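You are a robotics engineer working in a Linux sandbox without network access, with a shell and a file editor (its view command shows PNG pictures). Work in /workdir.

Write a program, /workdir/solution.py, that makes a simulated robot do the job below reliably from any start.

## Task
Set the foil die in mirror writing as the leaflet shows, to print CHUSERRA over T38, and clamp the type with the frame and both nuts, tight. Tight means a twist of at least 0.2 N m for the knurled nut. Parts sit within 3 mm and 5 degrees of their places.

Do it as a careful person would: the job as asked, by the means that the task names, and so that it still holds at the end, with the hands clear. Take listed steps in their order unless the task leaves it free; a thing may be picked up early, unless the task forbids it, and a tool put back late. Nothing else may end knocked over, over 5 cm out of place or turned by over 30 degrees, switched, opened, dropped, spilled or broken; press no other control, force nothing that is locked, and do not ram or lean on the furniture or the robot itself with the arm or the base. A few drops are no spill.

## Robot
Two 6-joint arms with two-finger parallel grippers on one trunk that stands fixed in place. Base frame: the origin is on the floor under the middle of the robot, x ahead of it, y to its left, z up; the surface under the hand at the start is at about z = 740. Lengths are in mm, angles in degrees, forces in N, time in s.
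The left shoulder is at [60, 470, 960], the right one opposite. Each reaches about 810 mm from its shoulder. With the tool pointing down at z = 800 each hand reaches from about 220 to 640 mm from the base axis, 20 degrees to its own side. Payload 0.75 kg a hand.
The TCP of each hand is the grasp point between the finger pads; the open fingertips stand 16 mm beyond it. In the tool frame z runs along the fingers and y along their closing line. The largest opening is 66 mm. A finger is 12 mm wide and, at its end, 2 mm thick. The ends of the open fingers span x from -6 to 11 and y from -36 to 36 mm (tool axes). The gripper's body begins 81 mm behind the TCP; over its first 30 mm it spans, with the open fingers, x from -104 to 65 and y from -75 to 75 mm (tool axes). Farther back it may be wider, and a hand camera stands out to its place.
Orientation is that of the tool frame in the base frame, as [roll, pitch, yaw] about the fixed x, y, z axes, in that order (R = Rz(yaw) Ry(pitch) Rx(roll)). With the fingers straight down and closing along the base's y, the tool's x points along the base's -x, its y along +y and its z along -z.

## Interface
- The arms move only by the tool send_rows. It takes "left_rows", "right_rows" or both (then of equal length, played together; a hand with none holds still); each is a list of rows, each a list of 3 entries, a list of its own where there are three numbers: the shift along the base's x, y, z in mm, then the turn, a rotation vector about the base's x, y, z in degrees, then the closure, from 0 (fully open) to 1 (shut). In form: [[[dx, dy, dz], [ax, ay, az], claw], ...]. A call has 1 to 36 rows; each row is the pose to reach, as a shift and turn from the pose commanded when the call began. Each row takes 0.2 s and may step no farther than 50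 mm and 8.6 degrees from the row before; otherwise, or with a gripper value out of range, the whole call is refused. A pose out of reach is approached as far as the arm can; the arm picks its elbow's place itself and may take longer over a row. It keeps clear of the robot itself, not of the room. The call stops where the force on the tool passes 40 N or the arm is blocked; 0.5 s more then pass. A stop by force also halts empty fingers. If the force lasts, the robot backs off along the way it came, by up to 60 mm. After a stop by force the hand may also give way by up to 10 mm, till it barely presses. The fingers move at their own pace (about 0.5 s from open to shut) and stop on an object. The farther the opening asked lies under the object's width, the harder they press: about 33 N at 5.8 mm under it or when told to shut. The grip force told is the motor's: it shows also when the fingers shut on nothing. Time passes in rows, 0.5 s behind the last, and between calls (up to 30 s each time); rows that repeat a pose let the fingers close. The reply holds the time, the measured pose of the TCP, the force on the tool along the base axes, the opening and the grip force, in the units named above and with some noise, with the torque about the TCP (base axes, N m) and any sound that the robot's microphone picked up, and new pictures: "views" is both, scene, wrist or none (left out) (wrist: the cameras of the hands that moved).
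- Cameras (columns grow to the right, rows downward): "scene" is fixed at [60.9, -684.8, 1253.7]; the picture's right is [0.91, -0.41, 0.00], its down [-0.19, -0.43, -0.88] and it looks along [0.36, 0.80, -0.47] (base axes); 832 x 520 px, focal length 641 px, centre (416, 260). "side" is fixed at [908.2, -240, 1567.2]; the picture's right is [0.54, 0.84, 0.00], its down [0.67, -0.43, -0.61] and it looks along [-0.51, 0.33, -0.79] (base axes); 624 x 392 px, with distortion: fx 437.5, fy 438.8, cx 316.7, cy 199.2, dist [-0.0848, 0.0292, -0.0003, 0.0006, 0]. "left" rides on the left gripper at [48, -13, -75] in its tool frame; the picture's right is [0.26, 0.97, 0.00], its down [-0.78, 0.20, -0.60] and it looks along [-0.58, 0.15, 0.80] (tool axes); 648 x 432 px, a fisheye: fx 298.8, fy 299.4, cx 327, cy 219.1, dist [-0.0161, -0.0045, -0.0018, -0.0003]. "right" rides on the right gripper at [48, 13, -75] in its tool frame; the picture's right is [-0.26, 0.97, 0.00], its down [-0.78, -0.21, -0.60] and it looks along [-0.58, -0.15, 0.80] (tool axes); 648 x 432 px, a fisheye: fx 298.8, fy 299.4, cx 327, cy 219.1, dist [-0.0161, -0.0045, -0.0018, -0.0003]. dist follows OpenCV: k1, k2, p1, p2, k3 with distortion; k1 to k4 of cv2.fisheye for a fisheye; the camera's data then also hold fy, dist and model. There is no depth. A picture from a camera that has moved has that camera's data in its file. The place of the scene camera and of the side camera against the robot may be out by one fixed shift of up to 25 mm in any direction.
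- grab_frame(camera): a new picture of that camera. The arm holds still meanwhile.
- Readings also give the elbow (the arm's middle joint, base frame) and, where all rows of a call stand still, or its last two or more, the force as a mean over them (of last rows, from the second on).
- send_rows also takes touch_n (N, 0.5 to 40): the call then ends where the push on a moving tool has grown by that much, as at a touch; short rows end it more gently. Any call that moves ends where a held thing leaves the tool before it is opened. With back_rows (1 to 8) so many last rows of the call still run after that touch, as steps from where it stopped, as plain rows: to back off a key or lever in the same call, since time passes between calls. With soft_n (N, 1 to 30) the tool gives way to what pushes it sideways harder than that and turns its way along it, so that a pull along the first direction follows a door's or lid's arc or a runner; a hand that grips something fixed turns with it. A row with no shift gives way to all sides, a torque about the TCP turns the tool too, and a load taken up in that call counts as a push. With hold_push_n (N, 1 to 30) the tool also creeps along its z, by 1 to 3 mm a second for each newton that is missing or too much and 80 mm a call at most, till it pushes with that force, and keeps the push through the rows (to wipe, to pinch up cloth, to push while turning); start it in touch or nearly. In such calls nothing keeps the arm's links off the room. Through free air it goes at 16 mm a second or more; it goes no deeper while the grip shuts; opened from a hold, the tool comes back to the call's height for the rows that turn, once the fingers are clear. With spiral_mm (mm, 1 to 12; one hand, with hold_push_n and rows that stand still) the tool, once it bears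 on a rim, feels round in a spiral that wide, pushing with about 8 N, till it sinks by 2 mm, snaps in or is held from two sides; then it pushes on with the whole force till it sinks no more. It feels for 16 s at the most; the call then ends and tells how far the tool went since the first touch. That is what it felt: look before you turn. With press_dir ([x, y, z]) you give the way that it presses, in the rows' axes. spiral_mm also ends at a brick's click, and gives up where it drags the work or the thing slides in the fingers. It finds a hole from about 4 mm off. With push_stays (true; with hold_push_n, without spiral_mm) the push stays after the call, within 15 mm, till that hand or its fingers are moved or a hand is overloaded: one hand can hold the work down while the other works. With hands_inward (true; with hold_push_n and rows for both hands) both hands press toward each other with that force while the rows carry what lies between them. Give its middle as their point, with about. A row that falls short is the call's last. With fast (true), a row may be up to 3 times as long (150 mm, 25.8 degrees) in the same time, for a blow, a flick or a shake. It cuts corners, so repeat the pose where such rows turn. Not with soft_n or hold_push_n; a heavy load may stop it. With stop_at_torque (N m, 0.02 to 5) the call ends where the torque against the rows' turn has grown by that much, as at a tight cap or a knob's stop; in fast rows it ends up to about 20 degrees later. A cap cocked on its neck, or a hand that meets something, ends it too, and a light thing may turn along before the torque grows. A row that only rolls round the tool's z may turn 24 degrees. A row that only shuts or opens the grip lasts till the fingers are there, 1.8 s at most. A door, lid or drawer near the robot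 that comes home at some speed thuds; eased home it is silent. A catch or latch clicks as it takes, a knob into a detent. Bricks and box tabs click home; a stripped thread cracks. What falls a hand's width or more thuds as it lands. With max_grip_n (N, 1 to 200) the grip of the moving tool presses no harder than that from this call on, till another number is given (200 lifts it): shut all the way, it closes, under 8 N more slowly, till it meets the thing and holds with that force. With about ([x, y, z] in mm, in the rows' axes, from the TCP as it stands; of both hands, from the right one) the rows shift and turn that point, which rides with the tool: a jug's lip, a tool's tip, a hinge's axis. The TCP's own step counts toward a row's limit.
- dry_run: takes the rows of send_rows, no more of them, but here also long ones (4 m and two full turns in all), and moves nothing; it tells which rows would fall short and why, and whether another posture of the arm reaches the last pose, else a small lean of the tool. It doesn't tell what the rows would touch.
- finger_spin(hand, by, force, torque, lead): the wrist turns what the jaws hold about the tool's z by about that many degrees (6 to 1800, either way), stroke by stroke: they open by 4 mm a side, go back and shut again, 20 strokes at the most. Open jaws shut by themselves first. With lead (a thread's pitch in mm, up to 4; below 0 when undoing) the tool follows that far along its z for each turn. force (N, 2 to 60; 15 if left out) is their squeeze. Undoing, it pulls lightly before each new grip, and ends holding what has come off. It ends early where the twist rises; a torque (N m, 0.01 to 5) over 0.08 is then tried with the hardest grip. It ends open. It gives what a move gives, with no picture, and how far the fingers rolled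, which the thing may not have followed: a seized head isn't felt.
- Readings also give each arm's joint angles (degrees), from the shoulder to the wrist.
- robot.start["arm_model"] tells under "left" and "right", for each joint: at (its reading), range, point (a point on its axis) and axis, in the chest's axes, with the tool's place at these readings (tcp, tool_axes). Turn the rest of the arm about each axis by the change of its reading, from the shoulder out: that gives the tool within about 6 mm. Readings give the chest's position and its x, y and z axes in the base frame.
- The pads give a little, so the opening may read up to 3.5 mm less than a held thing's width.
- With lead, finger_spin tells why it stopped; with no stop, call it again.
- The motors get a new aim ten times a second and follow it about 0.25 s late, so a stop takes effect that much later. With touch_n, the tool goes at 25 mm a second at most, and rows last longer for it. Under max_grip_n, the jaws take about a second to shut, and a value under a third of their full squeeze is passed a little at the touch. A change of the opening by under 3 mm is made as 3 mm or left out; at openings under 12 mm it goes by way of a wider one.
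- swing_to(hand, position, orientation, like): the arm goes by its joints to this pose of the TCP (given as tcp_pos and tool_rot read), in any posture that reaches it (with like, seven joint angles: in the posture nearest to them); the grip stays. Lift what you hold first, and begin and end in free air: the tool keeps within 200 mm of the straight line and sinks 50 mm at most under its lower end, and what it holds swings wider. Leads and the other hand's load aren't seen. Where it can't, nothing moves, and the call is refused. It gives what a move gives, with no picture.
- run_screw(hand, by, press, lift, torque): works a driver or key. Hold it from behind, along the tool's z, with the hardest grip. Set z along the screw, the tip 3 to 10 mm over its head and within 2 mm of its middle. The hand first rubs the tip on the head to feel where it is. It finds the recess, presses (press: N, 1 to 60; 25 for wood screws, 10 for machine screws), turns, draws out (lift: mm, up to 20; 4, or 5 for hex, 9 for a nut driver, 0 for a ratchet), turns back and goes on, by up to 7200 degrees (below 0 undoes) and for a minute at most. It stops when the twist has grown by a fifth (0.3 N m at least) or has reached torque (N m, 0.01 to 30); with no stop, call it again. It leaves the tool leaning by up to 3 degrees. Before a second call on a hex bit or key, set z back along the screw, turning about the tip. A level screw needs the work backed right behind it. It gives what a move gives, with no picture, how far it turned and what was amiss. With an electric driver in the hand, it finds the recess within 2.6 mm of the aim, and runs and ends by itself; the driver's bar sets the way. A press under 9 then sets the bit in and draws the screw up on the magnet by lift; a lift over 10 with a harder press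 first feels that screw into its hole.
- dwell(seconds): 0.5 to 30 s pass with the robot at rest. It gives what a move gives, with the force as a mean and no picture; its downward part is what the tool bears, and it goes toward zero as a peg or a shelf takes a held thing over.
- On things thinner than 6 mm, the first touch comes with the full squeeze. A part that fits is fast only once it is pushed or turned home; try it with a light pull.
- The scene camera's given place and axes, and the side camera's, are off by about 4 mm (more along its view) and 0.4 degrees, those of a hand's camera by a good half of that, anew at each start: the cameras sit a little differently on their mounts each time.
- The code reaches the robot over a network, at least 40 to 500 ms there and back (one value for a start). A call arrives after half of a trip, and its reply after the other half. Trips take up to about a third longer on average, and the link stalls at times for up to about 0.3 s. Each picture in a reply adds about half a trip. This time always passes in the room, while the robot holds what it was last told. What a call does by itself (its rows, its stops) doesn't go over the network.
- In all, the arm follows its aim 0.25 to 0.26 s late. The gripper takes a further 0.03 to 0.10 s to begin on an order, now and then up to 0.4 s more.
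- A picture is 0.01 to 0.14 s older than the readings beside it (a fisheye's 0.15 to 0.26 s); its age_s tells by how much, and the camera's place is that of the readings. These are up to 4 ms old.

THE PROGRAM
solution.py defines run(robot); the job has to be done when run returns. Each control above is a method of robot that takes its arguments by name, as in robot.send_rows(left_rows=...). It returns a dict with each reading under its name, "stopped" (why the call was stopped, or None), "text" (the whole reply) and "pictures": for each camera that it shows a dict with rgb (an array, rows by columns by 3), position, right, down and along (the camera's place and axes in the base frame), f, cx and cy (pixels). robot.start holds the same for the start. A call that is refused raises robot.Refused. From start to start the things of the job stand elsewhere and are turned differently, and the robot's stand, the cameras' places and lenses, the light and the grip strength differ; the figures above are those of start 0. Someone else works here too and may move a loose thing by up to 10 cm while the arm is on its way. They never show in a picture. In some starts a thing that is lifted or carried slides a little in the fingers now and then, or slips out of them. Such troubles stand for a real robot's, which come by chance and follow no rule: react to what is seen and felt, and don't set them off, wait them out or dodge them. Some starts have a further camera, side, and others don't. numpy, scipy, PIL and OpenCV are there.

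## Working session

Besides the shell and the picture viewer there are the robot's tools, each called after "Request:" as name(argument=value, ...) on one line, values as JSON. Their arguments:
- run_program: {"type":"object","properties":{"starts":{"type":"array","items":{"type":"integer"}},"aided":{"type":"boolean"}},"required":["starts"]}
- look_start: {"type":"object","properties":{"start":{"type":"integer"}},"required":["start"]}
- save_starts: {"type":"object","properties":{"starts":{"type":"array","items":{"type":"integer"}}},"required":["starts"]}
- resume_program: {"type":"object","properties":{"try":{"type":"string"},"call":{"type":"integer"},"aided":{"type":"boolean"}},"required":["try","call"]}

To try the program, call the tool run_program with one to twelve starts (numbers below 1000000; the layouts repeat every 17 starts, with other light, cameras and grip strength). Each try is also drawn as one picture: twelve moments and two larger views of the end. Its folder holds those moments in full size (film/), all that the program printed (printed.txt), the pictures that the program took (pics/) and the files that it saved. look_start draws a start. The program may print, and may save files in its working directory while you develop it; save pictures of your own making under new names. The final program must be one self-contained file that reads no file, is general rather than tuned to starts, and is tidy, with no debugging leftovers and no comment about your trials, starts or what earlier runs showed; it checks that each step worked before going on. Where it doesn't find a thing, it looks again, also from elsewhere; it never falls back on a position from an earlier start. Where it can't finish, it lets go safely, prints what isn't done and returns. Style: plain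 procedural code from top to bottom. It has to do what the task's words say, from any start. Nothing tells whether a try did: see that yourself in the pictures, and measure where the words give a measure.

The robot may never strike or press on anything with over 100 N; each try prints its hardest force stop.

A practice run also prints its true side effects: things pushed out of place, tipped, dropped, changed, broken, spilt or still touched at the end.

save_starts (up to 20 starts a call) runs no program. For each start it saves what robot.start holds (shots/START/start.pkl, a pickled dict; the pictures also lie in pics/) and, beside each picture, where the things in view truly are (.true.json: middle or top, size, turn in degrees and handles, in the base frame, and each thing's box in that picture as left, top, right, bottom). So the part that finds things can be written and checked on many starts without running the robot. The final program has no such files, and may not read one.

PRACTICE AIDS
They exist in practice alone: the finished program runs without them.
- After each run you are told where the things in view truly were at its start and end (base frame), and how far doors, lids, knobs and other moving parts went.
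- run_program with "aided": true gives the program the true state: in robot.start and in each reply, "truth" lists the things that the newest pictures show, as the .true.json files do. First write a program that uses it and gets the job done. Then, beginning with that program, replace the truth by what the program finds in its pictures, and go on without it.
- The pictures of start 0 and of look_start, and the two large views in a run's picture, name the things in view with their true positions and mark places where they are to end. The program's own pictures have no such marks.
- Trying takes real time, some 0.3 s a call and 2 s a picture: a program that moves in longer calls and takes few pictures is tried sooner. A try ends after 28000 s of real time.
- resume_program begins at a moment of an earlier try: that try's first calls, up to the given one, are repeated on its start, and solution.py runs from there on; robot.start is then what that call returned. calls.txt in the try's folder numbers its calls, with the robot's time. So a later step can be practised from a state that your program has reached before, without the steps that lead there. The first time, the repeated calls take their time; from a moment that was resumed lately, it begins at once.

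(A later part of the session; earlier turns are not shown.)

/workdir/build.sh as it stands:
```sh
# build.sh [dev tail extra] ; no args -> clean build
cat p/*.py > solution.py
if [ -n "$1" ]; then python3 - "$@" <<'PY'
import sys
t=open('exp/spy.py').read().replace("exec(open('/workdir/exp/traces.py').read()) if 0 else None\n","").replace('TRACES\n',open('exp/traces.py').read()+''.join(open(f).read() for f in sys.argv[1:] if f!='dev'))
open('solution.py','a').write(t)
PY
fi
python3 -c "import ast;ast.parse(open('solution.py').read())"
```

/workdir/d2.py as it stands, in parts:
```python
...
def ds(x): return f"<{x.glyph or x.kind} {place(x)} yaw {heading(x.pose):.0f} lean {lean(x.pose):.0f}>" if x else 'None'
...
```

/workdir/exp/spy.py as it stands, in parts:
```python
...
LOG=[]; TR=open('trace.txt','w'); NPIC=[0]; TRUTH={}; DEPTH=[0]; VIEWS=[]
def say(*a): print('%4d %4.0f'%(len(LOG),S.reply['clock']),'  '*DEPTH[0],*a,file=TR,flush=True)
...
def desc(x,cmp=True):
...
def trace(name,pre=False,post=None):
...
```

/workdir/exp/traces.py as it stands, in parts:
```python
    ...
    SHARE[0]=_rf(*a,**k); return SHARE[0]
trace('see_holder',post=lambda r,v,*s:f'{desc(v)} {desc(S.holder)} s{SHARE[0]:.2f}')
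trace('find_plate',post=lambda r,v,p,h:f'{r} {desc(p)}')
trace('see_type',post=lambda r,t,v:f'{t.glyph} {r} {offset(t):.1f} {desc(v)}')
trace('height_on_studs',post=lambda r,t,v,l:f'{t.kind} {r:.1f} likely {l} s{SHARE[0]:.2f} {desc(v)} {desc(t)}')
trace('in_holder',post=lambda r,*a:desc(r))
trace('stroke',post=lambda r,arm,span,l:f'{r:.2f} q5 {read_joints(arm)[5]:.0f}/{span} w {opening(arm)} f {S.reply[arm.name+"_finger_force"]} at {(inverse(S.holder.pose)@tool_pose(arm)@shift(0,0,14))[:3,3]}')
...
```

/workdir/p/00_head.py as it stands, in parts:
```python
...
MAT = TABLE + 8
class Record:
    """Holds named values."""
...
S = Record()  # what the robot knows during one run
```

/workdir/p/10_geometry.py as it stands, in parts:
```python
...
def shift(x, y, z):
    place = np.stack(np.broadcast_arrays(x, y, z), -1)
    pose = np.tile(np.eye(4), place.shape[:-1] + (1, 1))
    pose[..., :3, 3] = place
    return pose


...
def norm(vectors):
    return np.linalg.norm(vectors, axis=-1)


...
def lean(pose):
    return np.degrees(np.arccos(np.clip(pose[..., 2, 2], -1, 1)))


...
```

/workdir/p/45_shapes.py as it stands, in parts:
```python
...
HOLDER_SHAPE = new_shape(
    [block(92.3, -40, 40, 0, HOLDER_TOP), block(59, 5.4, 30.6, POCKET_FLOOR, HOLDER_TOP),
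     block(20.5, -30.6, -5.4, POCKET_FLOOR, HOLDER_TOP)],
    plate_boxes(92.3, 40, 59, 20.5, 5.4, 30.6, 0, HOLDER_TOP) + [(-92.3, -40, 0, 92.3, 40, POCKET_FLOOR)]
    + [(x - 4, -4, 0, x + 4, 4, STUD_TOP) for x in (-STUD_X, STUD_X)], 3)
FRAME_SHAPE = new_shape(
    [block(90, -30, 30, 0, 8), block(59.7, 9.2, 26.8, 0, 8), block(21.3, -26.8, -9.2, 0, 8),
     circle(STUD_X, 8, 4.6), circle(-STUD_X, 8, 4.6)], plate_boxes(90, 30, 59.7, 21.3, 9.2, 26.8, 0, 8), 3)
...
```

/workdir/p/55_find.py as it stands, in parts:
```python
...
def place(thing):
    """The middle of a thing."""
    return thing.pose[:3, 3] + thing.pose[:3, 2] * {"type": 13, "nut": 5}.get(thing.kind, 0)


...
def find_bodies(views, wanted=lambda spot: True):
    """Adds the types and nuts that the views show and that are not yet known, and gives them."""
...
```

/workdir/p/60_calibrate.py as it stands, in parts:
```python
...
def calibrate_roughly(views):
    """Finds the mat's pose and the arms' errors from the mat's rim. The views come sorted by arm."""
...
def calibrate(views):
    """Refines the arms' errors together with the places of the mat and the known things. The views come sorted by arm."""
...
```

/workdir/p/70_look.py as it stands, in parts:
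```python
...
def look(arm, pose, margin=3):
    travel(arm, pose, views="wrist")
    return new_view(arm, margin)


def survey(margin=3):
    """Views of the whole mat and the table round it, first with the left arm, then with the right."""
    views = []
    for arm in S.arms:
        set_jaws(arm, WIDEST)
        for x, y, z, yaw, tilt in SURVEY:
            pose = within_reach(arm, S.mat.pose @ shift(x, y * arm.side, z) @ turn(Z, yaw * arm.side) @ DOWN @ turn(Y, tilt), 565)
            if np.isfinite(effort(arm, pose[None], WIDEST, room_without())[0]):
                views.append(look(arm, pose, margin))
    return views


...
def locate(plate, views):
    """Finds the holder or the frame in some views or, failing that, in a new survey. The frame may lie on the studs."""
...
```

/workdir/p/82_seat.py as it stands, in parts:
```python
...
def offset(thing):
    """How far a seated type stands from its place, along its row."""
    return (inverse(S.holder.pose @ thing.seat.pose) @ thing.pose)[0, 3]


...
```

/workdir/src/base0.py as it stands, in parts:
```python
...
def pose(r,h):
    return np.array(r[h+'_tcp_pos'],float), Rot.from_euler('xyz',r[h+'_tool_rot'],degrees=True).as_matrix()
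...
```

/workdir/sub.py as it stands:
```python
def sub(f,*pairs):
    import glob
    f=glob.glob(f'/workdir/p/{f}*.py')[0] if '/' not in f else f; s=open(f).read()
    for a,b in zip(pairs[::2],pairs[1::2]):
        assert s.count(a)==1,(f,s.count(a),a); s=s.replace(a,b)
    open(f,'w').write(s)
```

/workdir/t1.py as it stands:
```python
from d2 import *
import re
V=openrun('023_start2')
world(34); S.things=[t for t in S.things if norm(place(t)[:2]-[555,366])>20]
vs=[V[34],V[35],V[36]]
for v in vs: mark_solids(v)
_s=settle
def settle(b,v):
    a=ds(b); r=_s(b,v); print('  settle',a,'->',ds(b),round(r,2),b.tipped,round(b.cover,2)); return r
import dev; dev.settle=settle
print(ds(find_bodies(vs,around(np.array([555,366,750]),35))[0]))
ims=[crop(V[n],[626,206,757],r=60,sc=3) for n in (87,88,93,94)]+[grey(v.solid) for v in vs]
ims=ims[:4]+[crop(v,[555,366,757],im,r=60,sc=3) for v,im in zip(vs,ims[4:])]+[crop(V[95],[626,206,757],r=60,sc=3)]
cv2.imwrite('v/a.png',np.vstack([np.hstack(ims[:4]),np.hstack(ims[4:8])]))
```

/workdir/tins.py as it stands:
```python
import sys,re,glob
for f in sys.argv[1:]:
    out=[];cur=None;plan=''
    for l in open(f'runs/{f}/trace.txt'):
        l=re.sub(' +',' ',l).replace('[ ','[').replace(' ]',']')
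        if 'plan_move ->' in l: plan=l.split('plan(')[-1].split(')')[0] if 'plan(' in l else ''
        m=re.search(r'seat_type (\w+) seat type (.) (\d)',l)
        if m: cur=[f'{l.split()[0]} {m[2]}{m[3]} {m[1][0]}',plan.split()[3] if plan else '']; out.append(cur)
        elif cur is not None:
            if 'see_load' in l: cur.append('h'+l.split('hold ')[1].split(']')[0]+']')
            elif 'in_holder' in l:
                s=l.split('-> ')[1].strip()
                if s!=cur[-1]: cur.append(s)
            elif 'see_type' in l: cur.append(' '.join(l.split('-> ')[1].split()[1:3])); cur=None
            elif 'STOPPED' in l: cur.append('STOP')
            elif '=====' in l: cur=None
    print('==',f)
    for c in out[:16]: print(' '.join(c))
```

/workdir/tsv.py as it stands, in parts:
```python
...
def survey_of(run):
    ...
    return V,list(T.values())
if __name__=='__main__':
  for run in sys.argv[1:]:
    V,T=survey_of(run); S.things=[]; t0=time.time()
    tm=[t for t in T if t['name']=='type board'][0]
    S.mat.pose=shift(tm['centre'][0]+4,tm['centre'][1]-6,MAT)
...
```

```bash
cd /workdir; ls runs/*/log.pkl | tr '\n' ' '; cat > tbod.py <<'E'
from tsv import *
NAMES={'three':'3','eight':'8','six':'6'}
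def tn(t):
    n=t['name']; return NAMES.get(n.split()[1],n.split()[1].upper()) if n.endswith(' type') else n.split()[-1]
def report(found,T):
    out=[]; T=[t for t in T if t['name'].endswith(' type') or tn(t)=='nut']; used=[]
    for b in found:
        t=min(T,key=lambda t:norm(place(b)-t['centre'])); d=norm(place(b)-t['centre'])
        if d>12: out.append('PHANTOM'+ds(b)); continue
        used.append(t)
        if (b.glyph or tn(t))!=tn(t) or (b.kind=='nut')!=(tn(t)=='nut') or abs(lean(b.pose)-t['tilt'])>7 or d>5 or (b.kind=='type' and not b.glyph and t['tilt']<45): out.append(f"{ds(b)}|{tn(t)} d{d:.0f} t{t['tilt']}")
    return out+['MISSING %s %s t%s'%(tn(t),t['centre'],t['tilt']) for t in T if t not in used]
if __name__=='__main__':
  for run in sys.argv[1:]:
    V,T=survey_of(run); S.things=[]; t0=time.time()
    tm=[t for t in T if t['name']=='type board'][0]
    S.mat.pose=shift(tm['centre'][0]+4,tm['centre'][1]-6,MAT)
    calibrate_roughly(V); calibrate(V)
    S.holder = Record(kind="holder", shape=HOLDER_SHAPE, pose=np.eye(4), glyph=None, seat=None, target=None)
    S.frame = Record(kind="frame", shape=FRAME_SHAPE, pose=np.eye(4), glyph=None, seat=None)
    locate(S.holder,V); locate(S.frame,V)
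    print(run,'mat',S.mat.pose[:2,3]-tm['centre'][:2],*report(find_bodies(V),T),'%.0fs'%(time.time()-t0),flush=True)
E
(OMP_NUM_THREADS=1 python3 tbod.py 023_start{1,2,4,6} > v/o1.txt 2>&1 &  OMP_NUM_THREADS=1 python3 tbod.py 023_start{9,10,11} 015_start{5,7} > v/o2.txt 2>&1; wait); cat v/o1.txt v/o2.txt; sed -i '/^_s=settle/,$d' t1.py; echo "print(ds(find_bodies(vs,around(np.array([555,366,750]),35))[0]))" >> t1.py; python3 t1.py
```

```text
runs/003_start0/log.pkl runs/004_start13/log.pkl runs/005_start13/log.pkl runs/006_start13/log.pkl runs/007_start13/log.pkl runs/008_start13/log.pkl runs/009_start13/log.pkl runs/010_start13/log.pkl runs/011_start1/log.pkl runs/011_start2/log.pkl runs/012_start1/log.pkl runs/012_start2/log.pkl runs/013_start0/log.pkl runs/013_start11/log.pkl runs/013_start12/log.pkl runs/013_start14/log.pkl runs/013_start15/log.pkl runs/013_start3/log.pkl runs/013_start4/log.pkl runs/013_start5/log.pkl runs/013_start6/log.pkl runs/013_start7/log.pkl runs/013_start8/log.pkl runs/013_start9/log.pkl runs/014_start0/log.pkl runs/014_start13/log.pkl runs/015_start1/log.pkl runs/015_start11/log.pkl runs/015_start13/log.pkl runs/015_start14/log.pkl runs/015_start2/log.pkl runs/015_start3/log.pkl runs/015_start5/log.pkl runs/015_start7/log.pkl runs/016_start5/log.pkl runs/017_start5/log.pkl runs/018_start5/log.pkl runs/019_start5/log.pkl runs/020_start5/log.pkl runs/021_start5/log.pkl runs/022_start5/log.pkl runs/023_start1/log.pkl runs/023_start10/log.pkl runs/023_start11/log.pkl runs/023_start2/log.pkl runs/023_start4/log.pkl runs/023_start6/log.pkl runs/023_start9/log.pkl 023_start1 mat [ 0.15 -1.32] <type [ 497.25 -355.59  757.89] yaw -29 lean 30>|A d2 t32 17s
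023_start2 mat [ 0.33 -1.91] 16s
023_start4 mat [ 0.07 -0.85] 16s
023_start6 mat [0.64 0.54] 16s
023_start9 mat [0.75 0.93] 17s
023_start10 mat [0.   1.42] 17s
023_start11 mat [1.13 0.63] 17s
015_start5 mat [-0.92 -0.92] 17s
015_start7 mat [0.31 1.13] <type [517.66 252.94 756.89] yaw 103 lean 27>|R d1 t26 17s
<S [556.08 363.78 756.34] yaw 15 lean 21>
```

```bash
cd /workdir; cat > e1.py <<'E'
from sub import sub
sub('70','''                views.append(look(arm, pose, margin))
''','''                with suppress(Mishap):
                    views.append(look(arm, pose, margin))
''')
sub('exp/traces.py','''trace('see_type',post=lambda r,t,v:f'{t.glyph} {r} {offset(t):.1f} {desc(v)}')''','''_fs=face_sights; SIGHTS=[]
def face_sights(t,views):
    SIGHTS.clear()
    for s in _fs(t,views): SIGHTS.append(s); yield s
trace('check_type',post=lambda r,t,*v:f'{t.glyph} {r} '+(f'{offset(t):.1f}' if r else desc(t))+' '+' '.join(f'{a}/{np.round(b*10).astype(int)}' for a,b in SIGHTS))''',
'''trace('see_holder',post=lambda r,v,*s:f'{desc(v)} {desc(S.holder)} s{SHARE[0]:.2f}')''','''_sh=see_holder
def see_holder(v,*a):
    try: _sh(v,*a)
    finally:
        if not hasattr(v,'told') or SHARE[0]<.6: say('see_holder',desc(v),desc(S.holder),f's{SHARE[0]:.2f}'); v.told=1''',
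'''trace('in_holder',post=lambda r,*a:desc(r))''','''_ih=in_holder; LASTIH=[0]
def in_holder(arm):
    r=_ih(arm)
    if LASTIH[0]!=len(LOG): say('in_holder ->',desc(r)); LASTIH[0]=len(LOG)
    return r''')
E
python3 e1.py; sed -i "s/'see_type' in l/'check_type' in l/" tins.py; bash build.sh dev
```

```text
(no output)
```

Request:
run_program(starts=[0,2,3,7,8,9,10,12,13,14,15,16], aided=true)

```text
start 0: the program ran to its end; ended at 1713 s after 436 calls; force stops 0; side effects: none; picture: runs/024_start0/film.png
truly, at the start (base frame, mm): type holder middle [499.0, 26.0, 768.0], turned 73.0 degrees; letter c type middle [402.0, -249.0, 762.0], turned 116.0 degrees; letter h type middle [331.0, 78.0, 762.0], turned -13.0 degrees; letter u type middle [441.0, 178.0, 762.0], turned -141.0 degrees; letter s type middle [329.0, 163.0, 762.0], turned -17.0 degrees; letter e type middle [367.0, 143.0, 762.0], turned 6.0 degrees; letter r type middle [334.0, 36.0, 762.0], turned 66.0 degrees; letter r type middle [360.0, 322.0, 762.0], turned 28.0 degrees; letter a type middle [495.0, -284.0, 762.0], turned 114.0 degrees; letter t type middle [359.0, -199.0, 762.0], turned 12.0 degrees; figure three type middle [364.0, 95.0, 762.0], turned -19.0 degrees; figure eight type middle [375.0, -118.0, 762.0], turned 135.0 degrees; clamp frame middle [555.0, 270.0, 752.0], turned -177.0 degrees; knurled nut middle [356.0, -53.0, 753.0], turned 12.0 degrees; knurled nut middle [332.0, -286.0, 753.0], turned 110.0 degrees; figure six type middle [422.0, -115.0, 762.0], turned -90.0 degrees
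truly, at the end (base frame, mm): type holder middle [451.0, 16.0, 768.0], turned 73.0 degrees; letter c type middle [450.0, 70.0, 775.0], turned 73.0 degrees; letter h type middle [445.0, 56.0, 775.0], turned 73.0 degrees; letter u type middle [440.0, 40.0, 775.0], turned 73.0 degrees; letter s type middle [436.0, 28.0, 775.0], turned 73.0 degrees; letter e type middle [432.0, 15.0, 775.0], turned 73.0 degrees; letter r type middle [184.0, 2.0, 53.0], turned 79.0 degrees; letter r type middle [428.0, 1.0, 775.0], turned 73.0 degrees; letter a type middle [495.0, -284.0, 762.0], turned 114.0 degrees; letter t type middle [359.0, -199.0, 762.0], turned 12.0 degrees; figure three type middle [364.0, 95.0, 762.0], turned -19.0 degrees; figure eight type middle [375.0, -118.0, 762.0], turned 135.0 degrees; clamp frame middle [555.0, 270.0, 752.0], turned -177.0 degrees; knurled nut middle [356.0, -53.0, 753.0], turned 12.0 degrees; knurled nut middle [332.0, -286.0, 753.0], turned 110.0 degrees; letter o type middle [422.0, 269.0, 762.0], turned -90.0 degrees
Not done: setting type R and all that follows (the part was not found).

start 2: the program ran to its end; ended at 3256 s after 1218 calls; force stops 0; side effects: none; picture: runs/024_start2/film.png
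truly, at the start (base frame, mm): type holder middle [580.0, 21.0, 768.0], turned 70.0 degrees; letter c type middle [452.0, -159.0, 762.0], turned -16.0 degrees; letter h type middle [436.0, 2.0, 762.0], turned -17.0 degrees; letter u type middle [528.0, -226.0, 762.0], turned 7.0 degrees; letter s type middle [555.0, 366.0, 757.0], turned 15.0 degrees; letter e type middle [482.0, -1.0, 762.0], turned -17.0 degrees; letter r type middle [485.0, 151.0, 762.0], turned 170.0 degrees; letter r type middle [404.0, 159.0, 747.0], turned -169.0 degrees; letter a type middle [617.0, -250.0, 762.0], turned 43.0 degrees; letter t type middle [494.0, -234.0, 762.0], turned 103.0 degrees; figure three type middle [446.0, 290.0, 762.0], turned 46.0 degrees; figure eight type middle [493.0, -315.0, 746.0], turned -13.0 degrees; clamp frame middle [676.0, 306.0, 749.0], turned -89.0 degrees; knurled nut middle [563.0, -119.0, 753.0], turned -25.0 degrees; knurled nut middle [498.0, -185.0, 753.0], turned -89.0 degrees; letter b type middle [457.0, 222.0, 762.0], turned -90.0 degrees
truly, at the end (base frame, mm): type holder middle [464.0, 19.0, 768.0], turned 80.0 degrees; letter c type middle [455.0, 73.0, 775.0], turned 80.0 degrees; letter h type middle [452.0, 58.0, 775.0], turned 80.0 degrees; letter u type middle [449.0, 41.0, 775.0], turned 81.0 degrees; letter s type middle [447.0, 27.0, 775.0], turned 80.0 degrees; letter e type middle [444.0, 15.0, 775.0], turned 80.0 degrees; letter r type middle [442.0, 1.0, 775.0], turned 80.0 degrees; letter r type middle [439.0, -13.0, 775.0], turned 80.0 degrees; letter a type middle [437.0, -28.0, 775.0], turned 80.0 degrees; letter t type middle [483.0, 29.0, 775.0], turned 80.0 degrees; figure three type middle [481.0, 16.0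, 775.0], turned 79.0 degrees; figure eight type middle [479.0, 3.0, 775.0], turned 80.0 degrees; clamp frame middle [463.0, 20.0, 773.0], turned 79.0 degrees; knurled nut middle [477.0, 93.0, 782.0], turned -89.0 degrees; knurled nut middle [450.0, -55.0, 782.0], turned 18.0 degrees; letter b type middle [457.0, 222.0, 762.0], turned -90.0 degrees

start 3: the program ran to its end; ended at 3775 s after 1091 calls; force stops 36, the hardest at 40 N; side effects: none; picture: runs/024_start3/film.png
truly, at the start (base frame, mm): type holder middle [396.0, 66.0, 768.0], turned -4.0 degrees; letter c type middle [440.0, -243.0, 762.0], turned 179.0 degrees; letter h type middle [528.0, 79.0, 762.0], turned -93.0 degrees; letter u type middle [344.0, -35.0, 762.0], turned -124.0 degrees; letter s type middle [584.0, -19.0, 746.0], turned 3.0 degrees; letter e type middle [483.0, -102.0, 762.0], turned -123.0 degrees; letter r type middle [426.0, -289.0, 762.0], turned -60.0 degrees; letter r type middle [400.0, -17.0, 762.0], turned 67.0 degrees; letter a type middle [498.0, -175.0, 762.0], turned -119.0 degrees; letter t type middle [532.0, -68.0, 762.0], turned -85.0 degrees; figure three type middle [434.0, 311.0, 762.0], turned 128.0 degrees; figure eight type middle [527.0, -14.0, 762.0], turned 59.0 degrees; clamp frame middle [529.0, 303.0, 752.0], turned -87.0 degrees; knurled nut middle [366.0, 141.0, 753.0], turned 175.0 degrees; knurled nut middle [445.0, -17.0, 753.0], turned -41.0 degrees; letter b type middle [357.0, 222.0, 762.0], turned -90.0 degrees
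truly, at the end (base frame, mm): type holder middle [406.0, 76.0, 768.0], turned 5.0 degrees; letter c type middle [455.0, 99.0, 775.0], turned 5.0 degrees; letter h type middle [441.0, 97.0, 775.0], turned 5.0 degrees; letter u type middle [425.0, 96.0, 775.0], turned 5.0 degrees; letter s type middle [412.0, 95.0, 775.0], turned 5.0 degrees; letter e type middle [399.0, 93.0, 775.0], turned 5.0 degrees; letter r type middle [371.0, 91.0, 775.0], turned 5.0 degrees; letter r type middle [385.0, 92.0, 775.0], turned 5.0 degrees; letter a type middle [415.0, 177.0, 762.0], turned -30.0 degrees; letter t type middle [420.0, 59.0, 775.0], turned 5.0 degrees; figure three type middle [408.0, 58.0, 775.0], turned 5.0 degrees; figure eight type middle [395.0, 57.0, 775.0], turned 5.0 degrees; clamp frame middle [529.0, 303.0, 752.0], turned -87.0 degrees; knurled nut middle [366.0, 141.0, 753.0], turned 175.0 degrees; knurled nut middle [374.0, -113.0, 753.0], turned -10.0 degrees; letter o type middle [422.0, 269.0, 762.0], turned -90.0 degrees
Not done: lining up the type and all that follows (too many tries).

start 7: the program ran to its end; ended at 1795 s after 799 calls; force stops 0; side effects: none; picture: runs/024_start7/film.png
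truly, at the start (base frame, mm): type holder middle [380.0, 68.0, 768.0], turned -90.0 degrees; letter c type middle [276.0, -97.0, 762.0], turned -80.0 degrees; letter h type middle [466.0, 57.0, 762.0], turned -69.0 degrees; letter u type middle [419.0, -139.0, 762.0], turned -10.0 degrees; letter s type middle [457.0, -15.0, 762.0], turned 82.0 degrees; letter e type middle [304.0, 96.0, 762.0], turned -173.0 degrees; letter r type middle [312.0, 15.0, 762.0], turned 58.0 degrees; letter r type middle [517.0, 253.0, 758.0], turned -77.0 degrees; letter a type middle [270.0, -152.0, 762.0], turned 66.0 degrees; letter t type middle [480.0, -240.0, 762.0], turned -71.0 degrees; figure three type middle [278.0, 171.0, 762.0], turned 139.0 degrees; figure eight type middle [420.0, -227.0, 762.0], turned 4.0 degrees; clamp frame middle [437.0, 378.0, 752.0], turned -4.0 degrees; knurled nut middle [486.0, -70.0, 753.0], turned -15.0 degrees; knurled nut middle [370.0, -197.0, 753.0], turned -57.0 degrees; letter b type middle [301.0, 261.0, 762.0], turned -90.0 degrees
truly, at the end (base frame, mm): type holder middle [379.0, 67.0, 768.0], turned -91.0 degrees; letter c type middle [397.0, 16.0, 775.0], turned -91.0 degrees; letter h type middle [397.0, 31.0, 775.0], turned -91.0 degrees; letter u type middle [397.0, 47.0, 775.0], turned -91.0 degrees; letter s type middle [397.0, 60.0, 775.0], turned -91.0 degrees; letter e type middle [398.0, 73.0, 775.0], turned -91.0 degrees; letter r type middle [398.0, 87.0, 775.0], turned -91.0 degrees; letter r type middle [398.0, 101.0, 775.0], turned -91.0 degrees; letter a type middle [399.0, 118.0, 775.0], turned -91.0 degrees; letter t type middle [361.0, 55.0, 775.0], turned -92.0 degrees; figure three type middle [362.0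, 68.0, 775.0], turned -91.0 degrees; figure eight type middle [362.0, 81.0, 775.0], turned -91.0 degrees; clamp frame middle [380.0, 67.0, 773.0], turned -91.0 degrees; knurled nut middle [378.0, -8.0, 782.0], turned -122.0 degrees; knurled nut middle [381.0, 142.0, 782.0], turned 20.0 degrees; letter o type middle [366.0, 307.0, 762.0], turned -90.0 degrees

start 8: the program ran to its end; ended at 3313 s after 1192 calls; force stops 14, the hardest at 50 N; side effects: none; picture: runs/024_start8/film.png
truly, at the start (base frame, mm): type holder middle [433.0, 77.0, 768.0], turned -90.0 degrees; letter c type middle [521.0, 123.0, 762.0], turned 43.0 degrees; letter h type middle [340.0, 415.0, 748.0], turned -78.0 degrees; letter u type middle [467.0, -43.0, 762.0], turned 152.0 degrees; letter s type middle [325.0, 158.0, 762.0], turned 23.0 degrees; letter e type middle [333.0, 202.0, 762.0], turned 16.0 degrees; letter r type middle [334.0, -224.0, 762.0], turned -70.0 degrees; letter r type middle [584.0, 356.0, 747.0], turned 31.0 degrees; letter a type middle [531.0, -229.0, 762.0], turned -77.0 degrees; letter t type middle [351.0, 103.0, 762.0], turned 113.0 degrees; figure three type middle [577.0, 166.0, 746.0], turned 37.0 degrees; figure eight type middle [470.0, -132.0, 762.0], turned -23.0 degrees; clamp frame middle [507.0, 292.0, 752.0], turned -90.0 degrees; knurled nut middle [440.0, 218.0, 753.0], turned -173.0 degrees; knurled nut middle [539.0, -147.0, 753.0], turned -132.0 degrees; letter b type middle [352.0, 269.0, 762.0], turned -90.0 degrees
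truly, at the end (base frame, mm): type holder middle [411.0, 93.0, 768.0], turned -105.0 degrees; letter c type middle [416.0, 39.0, 775.0], turned -105.0 degrees; letter h type middle [420.0, 54.0, 775.0], turned -105.0 degrees; letter u type middle [423.0, 68.0, 775.0], turned -105.0 degrees; letter s type middle [427.0, 81.0, 775.0], turned -105.0 degrees; letter e type middle [430.0, 94.0, 775.0], turned -105.0 degrees; letter r type middle [434.0, 108.0, 775.0], turned -105.0 degrees; letter r type middle [437.0, 122.0, 775.0], turned -105.0 degrees; letter a type middle [441.0, 136.0, 775.0], turned -105.0 degrees; letter t type middle [391.0, 85.0, 775.0], turned -105.0 degrees; figure three type middle [394.0, 97.0, 775.0], turned -105.0 degrees; figure eight type middle [397.0, 109.0, 775.0], turned -105.0 degrees; clamp frame middle [411.0, 92.0, 773.0], turned -105.0 degrees; knurled nut middle [392.0, 20.0, 782.0], turned 54.0 degrees; knurled nut middle [430.0, 165.0, 782.0], turned -4.0 degrees; letter o type middle [417.0, 316.0, 762.0], turned -90.0 degrees

start 9: the program ran to its end; ended at 2976 s after 1121 calls; force stops 1, the hardest at 40 N; side effects: none; picture: runs/024_start9/film.png
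truly, at the start (base frame, mm): type holder middle [487.0, 80.0, 768.0], turned -90.0 degrees; letter c type middle [462.0, -210.0, 762.0], turned 141.0 degrees; letter h type middle [417.0, 238.0, 762.0], turned -96.0 degrees; letter u type middle [381.0, -122.0, 762.0], turned 10.0 degrees; letter s type middle [572.0, 207.0, 762.0], turned -23.0 degrees; letter e type middle [416.0, 128.0, 762.0], turned 2.0 degrees; letter r type middle [515.0, -263.0, 747.0], turned -152.0 degrees; letter r type middle [581.0, 398.0, 762.0], turned 100.0 degrees; letter a type middle [583.0, -60.0, 762.0], turned -26.0 degrees; letter t type middle [420.0, 35.0, 762.0], turned 151.0 degrees; figure three type middle [421.0, 354.0, 762.0], turned 85.0 degrees; figure eight type middle [587.0, -261.0, 746.0], turned -33.0 degrees; clamp frame middle [601.0, 307.0, 752.0], turned -22.0 degrees; knurled nut middle [378.0, 122.0, 753.0], turned -160.0 degrees; knurled nut middle [472.0, -254.0, 745.0], turned 173.0 degrees; letter b type middle [407.0, 272.0, 762.0], turned -90.0 degrees
truly, at the end (base frame, mm): type holder middle [446.0, 106.0, 768.0], turned -118.0 degrees; letter c type middle [438.0, 52.0, 775.0], turned -118.0 degrees; letter h type middle [445.0, 65.0, 775.0], turned -118.0 degrees; letter u type middle [452.0, 79.0, 775.0], turned -118.0 degrees; letter s type middle [458.0, 91.0, 775.0], turned -118.0 degrees; letter e type middle [464.0, 102.0, 775.0], turned -118.0 degrees; letter r type middle [478.0, 127.0, 775.0], turned -118.0 degrees; letter r type middle [471.0, 114.0, 775.0], turned -118.0 degrees; letter a type middle [486.0, 142.0, 775.0], turned -117.0 degrees; letter t type middle [424.0, 103.0, 775.0], turned -119.0 degrees; figure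 three type middle [430.0, 115.0, 775.0], turned -119.0 degrees; figure eight type middle [437.0, 127.0, 775.0], turned -119.0 degrees; clamp frame middle [446.0, 105.0, 773.0], turned -119.0 degrees; knurled nut middle [410.0, 40.0, 781.0], turned 110.0 degrees; knurled nut middle [482.0, 172.0, 782.0], turned -161.0 degrees; letter o type middle [472.0, 319.0, 762.0], turned -90.0 degrees

start 10: the program ran to its end; ended at 2249 s after 848 calls; force stops 0; side effects: none; picture: runs/024_start10/film.png
truly, at the start (base frame, mm): type holder middle [387.0, -70.0, 768.0], turned -90.0 degrees; letter c type middle [461.0, -339.0, 762.0], turned 26.0 degrees; letter h type middle [328.0, 94.0, 762.0], turned -90.0 degrees; letter u type middle [460.0, -96.0, 762.0], turned 135.0 degrees; letter s type middle [462.0, -164.0, 762.0], turned 40.0 degrees; letter e type middle [350.0, 224.0, 762.0], turned -50.0 degrees; letter r type middle [374.0, -260.0, 762.0], turned 120.0 degrees; letter r type middle [510.0, -12.0, 762.0], turned 51.0 degrees; letter a type middle [294.0, -206.0, 762.0], turned -2.0 degrees; letter t type middle [312.0, -270.0, 762.0], turned -172.0 degrees; figure three type middle [405.0, 178.0, 762.0], turned -171.0 degrees; figure eight type middle [454.0, 23.0, 762.0], turned -119.0 degrees; clamp frame middle [507.0, 209.0, 752.0], turned -122.0 degrees; knurled nut middle [284.0, -39.0, 753.0], turned 128.0 degrees; knurled nut middle [442.0, -279.0, 753.0], turned 115.0 degrees; letter b type middle [307.0, 122.0, 762.0], turned -90.0 degrees
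truly, at the end (base frame, mm): type holder middle [386.0, -72.0, 768.0], turned -91.0 degrees; letter c type middle [403.0, -124.0, 775.0], turned -92.0 degrees; letter h type middle [403.0, -109.0, 775.0], turned -92.0 degrees; letter u type middle [404.0, -94.0, 775.0], turned -91.0 degrees; letter s type middle [404.0, -80.0, 775.0], turned -91.0 degrees; letter e type middle [404.0, -67.0, 775.0], turned -91.0 degrees; letter r type middle [405.0, -37.0, 775.0], turned -91.0 degrees; letter r type middle [404.0, -51.0, 775.0], turned -91.0 degrees; letter a type middle [405.0, -22.0, 775.0], turned -91.0 degrees; letter t type middle [368.0, -85.0, 775.0], turned -91.0 degrees; figure three type middle [368.0, -72.0, 775.0], turned -91.0 degrees; figure eight type middle [368.0, -60.0, 775.0], turned -91.0 degrees; clamp frame middle [386.0, -73.0, 773.0], turned -91.0 degrees; knurled nut middle [387.0, 3.0, 782.0], turned 159.0 degrees; knurled nut middle [384.0, -147.0, 782.0], turned 23.0 degrees; figure six type middle [372.0, -215.0, 762.0], turned -90.0 degrees

start 12: the program ran to its end; ended at 2344 s after 1006 calls; force stops 0; side effects: none; picture: runs/024_start12/film.png
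truly, at the start (base frame, mm): type holder middle [505.0, 40.0, 768.0], turned 112.0 degrees; letter c type middle [502.0, -252.0, 762.0], turned 133.0 degrees; letter h type middle [360.0, 254.0, 758.0], turned -71.0 degrees; letter u type middle [395.0, 30.0, 762.0], turned 153.0 degrees; letter s type middle [624.0, 205.0, 754.0], turned -3.0 degrees; letter e type middle [387.0, -70.0, 762.0], turned 57.0 degrees; letter r type middle [410.0, -217.0, 762.0], turned -33.0 degrees; letter r type middle [394.0, 116.0, 762.0], turned -51.0 degrees; letter a type middle [375.0, -258.0, 762.0], turned -118.0 degrees; letter t type middle [556.0, -202.0, 762.0], turned 22.0 degrees; figure three type middle [488.0, 185.0, 762.0], turned 13.0 degrees; figure eight type middle [540.0, -288.0, 762.0], turned 5.0 degrees; clamp frame middle [534.0, 305.0, 752.0], turned -91.0 degrees; knurled nut middle [455.0, -152.0, 753.0], turned -153.0 degrees; knurled nut middle [580.0, -90.0, 753.0], turned 170.0 degrees; letter b type middle [407.0, 222.0, 762.0], turned -90.0 degrees
truly, at the end (base frame, mm): type holder middle [446.0, 22.0, 768.0], turned 78.0 degrees; letter c type middle [439.0, 76.0, 775.0], turned 78.0 degrees; letter h type middle [436.0, 62.0, 775.0], turned 78.0 degrees; letter u type middle [433.0, 47.0, 775.0], turned 78.0 degrees; letter s type middle [430.0, 34.0, 775.0], turned 78.0 degrees; letter e type middle [427.0, 20.0, 775.0], turned 78.0 degrees; letter r type middle [421.0, -7.0, 775.0], turned 78.0 degrees; letter r type middle [424.0, 7.0, 775.0], turned 78.0 degrees; letter a type middle [418.0, -22.0, 775.0], turned 78.0 degrees; letter t type middle [466.0, 31.0, 775.0], turned 78.0 degrees; figure three type middle [463.0, 18.0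, 775.0], turned 78.0 degrees; figure eight type middle [461.0, 6.0, 775.0], turned 78.0 degrees; clamp frame middle [446.0, 23.0, 773.0], turned 77.0 degrees; knurled nut middle [430.0, -51.0, 782.0], turned -127.0 degrees; knurled nut middle [462.0, 96.0, 781.0], turned -74.0 degrees; letter o type middle [472.0, 269.0, 762.0], turned -90.0 degrees

start 13: the program ran to its end; ended at 2496 s after 883 calls; force stops 0; side effects: none; picture: runs/024_start13/film.png
truly, at the start (base frame, mm): type holder middle [388.0, 21.0, 768.0], turned -90.0 degrees; letter c type middle [318.0, -50.0, 762.0], turned -73.0 degrees; letter h type middle [505.0, 35.0, 762.0], turned 100.0 degrees; letter u type middle [259.0, 29.0, 747.0], turned -178.0 degrees; letter s type middle [269.0, 195.0, 754.0], turned 4.0 degrees; letter e type middle [444.0, 214.0, 762.0], turned 135.0 degrees; letter r type middle [496.0, 115.0, 762.0], turned 91.0 degrees; letter r type middle [312.0, -98.0, 762.0], turned 97.0 degrees; letter a type middle [455.0, -224.0, 762.0], turned 35.0 degrees; letter t type middle [333.0, -151.0, 762.0], turned -146.0 degrees; figure three type middle [496.0, 78.0, 762.0], turned -9.0 degrees; figure eight type middle [468.0, -298.0, 762.0], turned -70.0 degrees; clamp frame middle [452.0, 337.0, 752.0], turned 93.0 degrees; knurled nut middle [491.0, -40.0, 753.0], turned -136.0 degrees; knurled nut middle [315.0, -196.0, 753.0], turned -35.0 degrees; letter o type middle [374.0, 260.0, 762.0], turned -90.0 degrees
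truly, at the end (base frame, mm): type holder middle [388.0, 20.0, 768.0], turned -91.0 degrees; letter c type middle [406.0, -30.0, 775.0], turned -91.0 degrees; letter h type middle [406.0, -15.0, 775.0], turned -91.0 degrees; letter u type middle [406.0, 0.0, 775.0], turned -91.0 degrees; letter s type middle [407.0, 14.0, 775.0], turned -91.0 degrees; letter e type middle [407.0, 27.0, 775.0], turned -91.0 degrees; letter r type middle [407.0, 42.0, 775.0], turned -91.0 degrees; letter r type middle [407.0, 57.0, 775.0], turned -91.0 degrees; letter a type middle [407.0, 71.0, 775.0], turned -91.0 degrees; letter t type middle [370.0, 8.0, 775.0], turned -91.0 degrees; figure three type middle [371.0, 21.0, 775.0], turned -91.0 degrees; figure eight type middle [371.0, 34.0, 775.0], turned -91.0 degrees; clamp frame middle [389.0, 20.0, 773.0], turned -91.0 degrees; knurled nut middle [388.0, -55.0, 782.0], turned 94.0 degrees; knurled nut middle [389.0, 95.0, 782.0], turned -81.0 degrees; letter o type middle [374.0, 260.0, 762.0], turned -90.0 degrees

start 14: the program ran to its end; ended at 2472 s after 926 calls; force stops 0; side effects: none; picture: runs/024_start14/film.png
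truly, at the start (base frame, mm): type holder middle [387.0, 30.0, 768.0], turned -90.0 degrees; letter c type middle [330.0, -186.0, 762.0], turned 76.0 degrees; letter h type middle [491.0, 60.0, 762.0], turned 13.0 degrees; letter u type middle [476.0, 23.0, 762.0], turned 90.0 degrees; letter s type middle [433.0, 330.0, 762.0], turned -4.0 degrees; letter e type middle [392.0, 327.0, 762.0], turned 136.0 degrees; letter r type middle [340.0, 166.0, 762.0], turned 37.0 degrees; letter r type middle [481.0, 349.0, 762.0], turned 39.0 degrees; letter a type middle [533.0, -63.0, 747.0], turned -32.0 degrees; letter t type middle [441.0, -324.0, 750.0], turned -166.0 degrees; figure three type middle [305.0, 345.0, 762.0], turned 92.0 degrees; figure eight type middle [462.0, -101.0, 762.0], turned 93.0 degrees; clamp frame middle [518.0, 241.0, 751.0], turned -17.0 degrees; knurled nut middle [309.0, 76.0, 753.0], turned -60.0 degrees; knurled nut middle [336.0, -258.0, 753.0], turned -2.0 degrees; figure six type middle [372.0, -115.0, 762.0], turned -90.0 degrees
truly, at the end (base frame, mm): type holder middle [387.0, 30.0, 768.0], turned -90.0 degrees; letter c type middle [405.0, -21.0, 775.0], turned -90.0 degrees; letter h type middle [405.0, -6.0, 775.0], turned -90.0 degrees; letter u type middle [405.0, 9.0, 775.0], turned -90.0 degrees; letter s type middle [405.0, 23.0, 775.0], turned -90.0 degrees; letter e type middle [405.0, 36.0, 775.0], turned -90.0 degrees; letter r type middle [405.0, 51.0, 775.0], turned -89.0 degrees; letter r type middle [405.0, 66.0, 775.0], turned -89.0 degrees; letter a type middle [405.0, 81.0, 775.0], turned -90.0 degrees; letter t type middle [369.0, 17.0, 775.0], turned -90.0 degrees; figure three type middle [369.0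, 30.0, 775.0], turned -90.0 degrees; figure eight type middle [369.0, 42.0, 775.0], turned -90.0 degrees; clamp frame middle [388.0, 29.0, 773.0], turned -90.0 degrees; knurled nut middle [387.0, -45.0, 782.0], turned 165.0 degrees; knurled nut middle [387.0, 105.0, 782.0], turned -91.0 degrees; letter o type middle [372.0, 269.0, 762.0], turned -90.0 degrees

start 15: the program ran to its end; ended at 2509 s after 997 calls; force stops 0; side effects: none; picture: runs/024_start15/film.png
truly, at the start (base frame, mm): type holder middle [386.0, 27.0, 768.0], turned -91.0 degrees; letter c type middle [495.0, -42.0, 762.0], turned 35.0 degrees; letter h type middle [340.0, 371.0, 748.0], turned 119.0 degrees; letter u type middle [469.0, -272.0, 762.0], turned -143.0 degrees; letter s type middle [329.0, 147.0, 762.0], turned -49.0 degrees; letter e type middle [388.0, 185.0, 762.0], turned 16.0 degrees; letter r type middle [288.0, -145.0, 762.0], turned -142.0 degrees; letter r type middle [500.0, 80.0, 762.0], turned -146.0 degrees; letter a type middle [286.0, 23.0, 762.0], turned 157.0 degrees; letter t type middle [288.0, -81.0, 762.0], turned 119.0 degrees; figure three type middle [316.0, 80.0, 762.0], turned 115.0 degrees; figure eight type middle [316.0, -219.0, 762.0], turned -110.0 degrees; clamp frame middle [514.0, 263.0, 752.0], turned -142.0 degrees; knurled nut middle [270.0, 92.0, 752.0], turned -93.0 degrees; knurled nut middle [420.0, -217.0, 753.0], turned -163.0 degrees; figure six type middle [369.0, -118.0, 762.0], turned -91.0 degrees
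truly, at the end (base frame, mm): type holder middle [385.0, 26.0, 768.0], turned -91.0 degrees; letter c type middle [402.0, -26.0, 775.0], turned -91.0 degrees; letter h type middle [402.0, -11.0, 775.0], turned -91.0 degrees; letter u type middle [403.0, 4.0, 775.0], turned -91.0 degrees; letter s type middle [403.0, 18.0, 775.0], turned -91.0 degrees; letter e type middle [403.0, 32.0, 775.0], turned -91.0 degrees; letter r type middle [404.0, 61.0, 775.0], turned -91.0 degrees; letter r type middle [403.0, 47.0, 775.0], turned -91.0 degrees; letter a type middle [404.0, 76.0, 775.0], turned -91.0 degrees; letter t type middle [367.0, 14.0, 775.0], turned -91.0 degrees; figure three type middle [367.0, 27.0, 775.0], turned -91.0 degrees; figure eight type middle [368.0, 39.0, 775.0], turned -91.0 degrees; clamp frame middle [386.0, 25.0, 773.0], turned -91.0 degrees; knurled nut middle [387.0, 101.0, 782.0], turned -163.0 degrees; knurled nut middle [383.0, -49.0, 782.0], turned 95.0 degrees; letter o type middle [373.0, 266.0, 762.0], turned -91.0 degrees

start 16: the program ran to its end; ended at 1356 s after 390 calls; force stops 0; side effects: none; picture: runs/024_start16/film.png
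truly, at the start (base frame, mm): type holder middle [385.0, -117.0, 768.0], turned -90.0 degrees; letter c type middle [290.0, -87.0, 762.0], turned -120.0 degrees; letter h type middle [300.0, -196.0, 762.0], turned -120.0 degrees; letter u type middle [501.0, -293.0, 762.0], turned -172.0 degrees; letter s type middle [340.0, 64.0, 762.0], turned -7.0 degrees; letter e type middle [428.0, 5.0, 762.0], turned -172.0 degrees; letter r type middle [499.0, -22.0, 762.0], turned -72.0 degrees; letter r type middle [299.0, 199.0, 762.0], turned -78.0 degrees; letter a type middle [354.0, -401.0, 762.0], turned -47.0 degrees; letter t type middle [453.0, -39.0, 762.0], turned -44.0 degrees; figure three type middle [492.0, 127.0, 762.0], turned 40.0 degrees; figure eight type middle [470.0, -200.0, 762.0], turned -27.0 degrees; clamp frame middle [459.0, 190.0, 752.0], turned -2.0 degrees; knurled nut middle [395.0, -318.0, 753.0], turned -38.0 degrees; knurled nut middle [454.0, -266.0, 753.0], turned -28.0 degrees; letter b type middle [304.0, 75.0, 762.0], turned -90.0 degrees
truly, at the end (base frame, mm): type holder middle [385.0, -117.0, 768.0], turned -90.0 degrees; letter c type middle [404.0, -168.0, 775.0], turned -90.0 degrees; letter h type middle [403.0, -153.0, 775.0], turned -90.0 degrees; letter u type middle [403.0, -138.0, 775.0], turned -90.0 degrees; letter s type middle [403.0, -125.0, 775.0], turned -90.0 degrees; letter e type middle [403.0, -109.0, 775.0], turned -90.0 degrees; letter r type middle [403.0, -95.0, 775.0], turned -90.0 degrees; letter r type middle [403.0, -80.0, 775.0], turned -90.0 degrees; letter a type middle [403.0, -66.0, 775.0], turned -90.0 degrees; letter t type middle [367.0, -130.0, 775.0], turned -90.0 degrees; figure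 three type middle [367.0, -117.0, 775.0], turned -90.0 degrees; figure eight type middle [367.0, -105.0, 775.0], turned -90.0 degrees; clamp frame middle [424.0, -43.0, 785.0], turned -107.0 degrees; knurled nut middle [395.0, -318.0, 753.0], turned -38.0 degrees; knurled nut middle [454.0, -266.0, 753.0], turned -28.0 degrees; figure six type middle [371.0, -262.0, 762.0], turned -90.0 degrees
Not done: putting on the frame and all that follows (the frame is out of reach).
```

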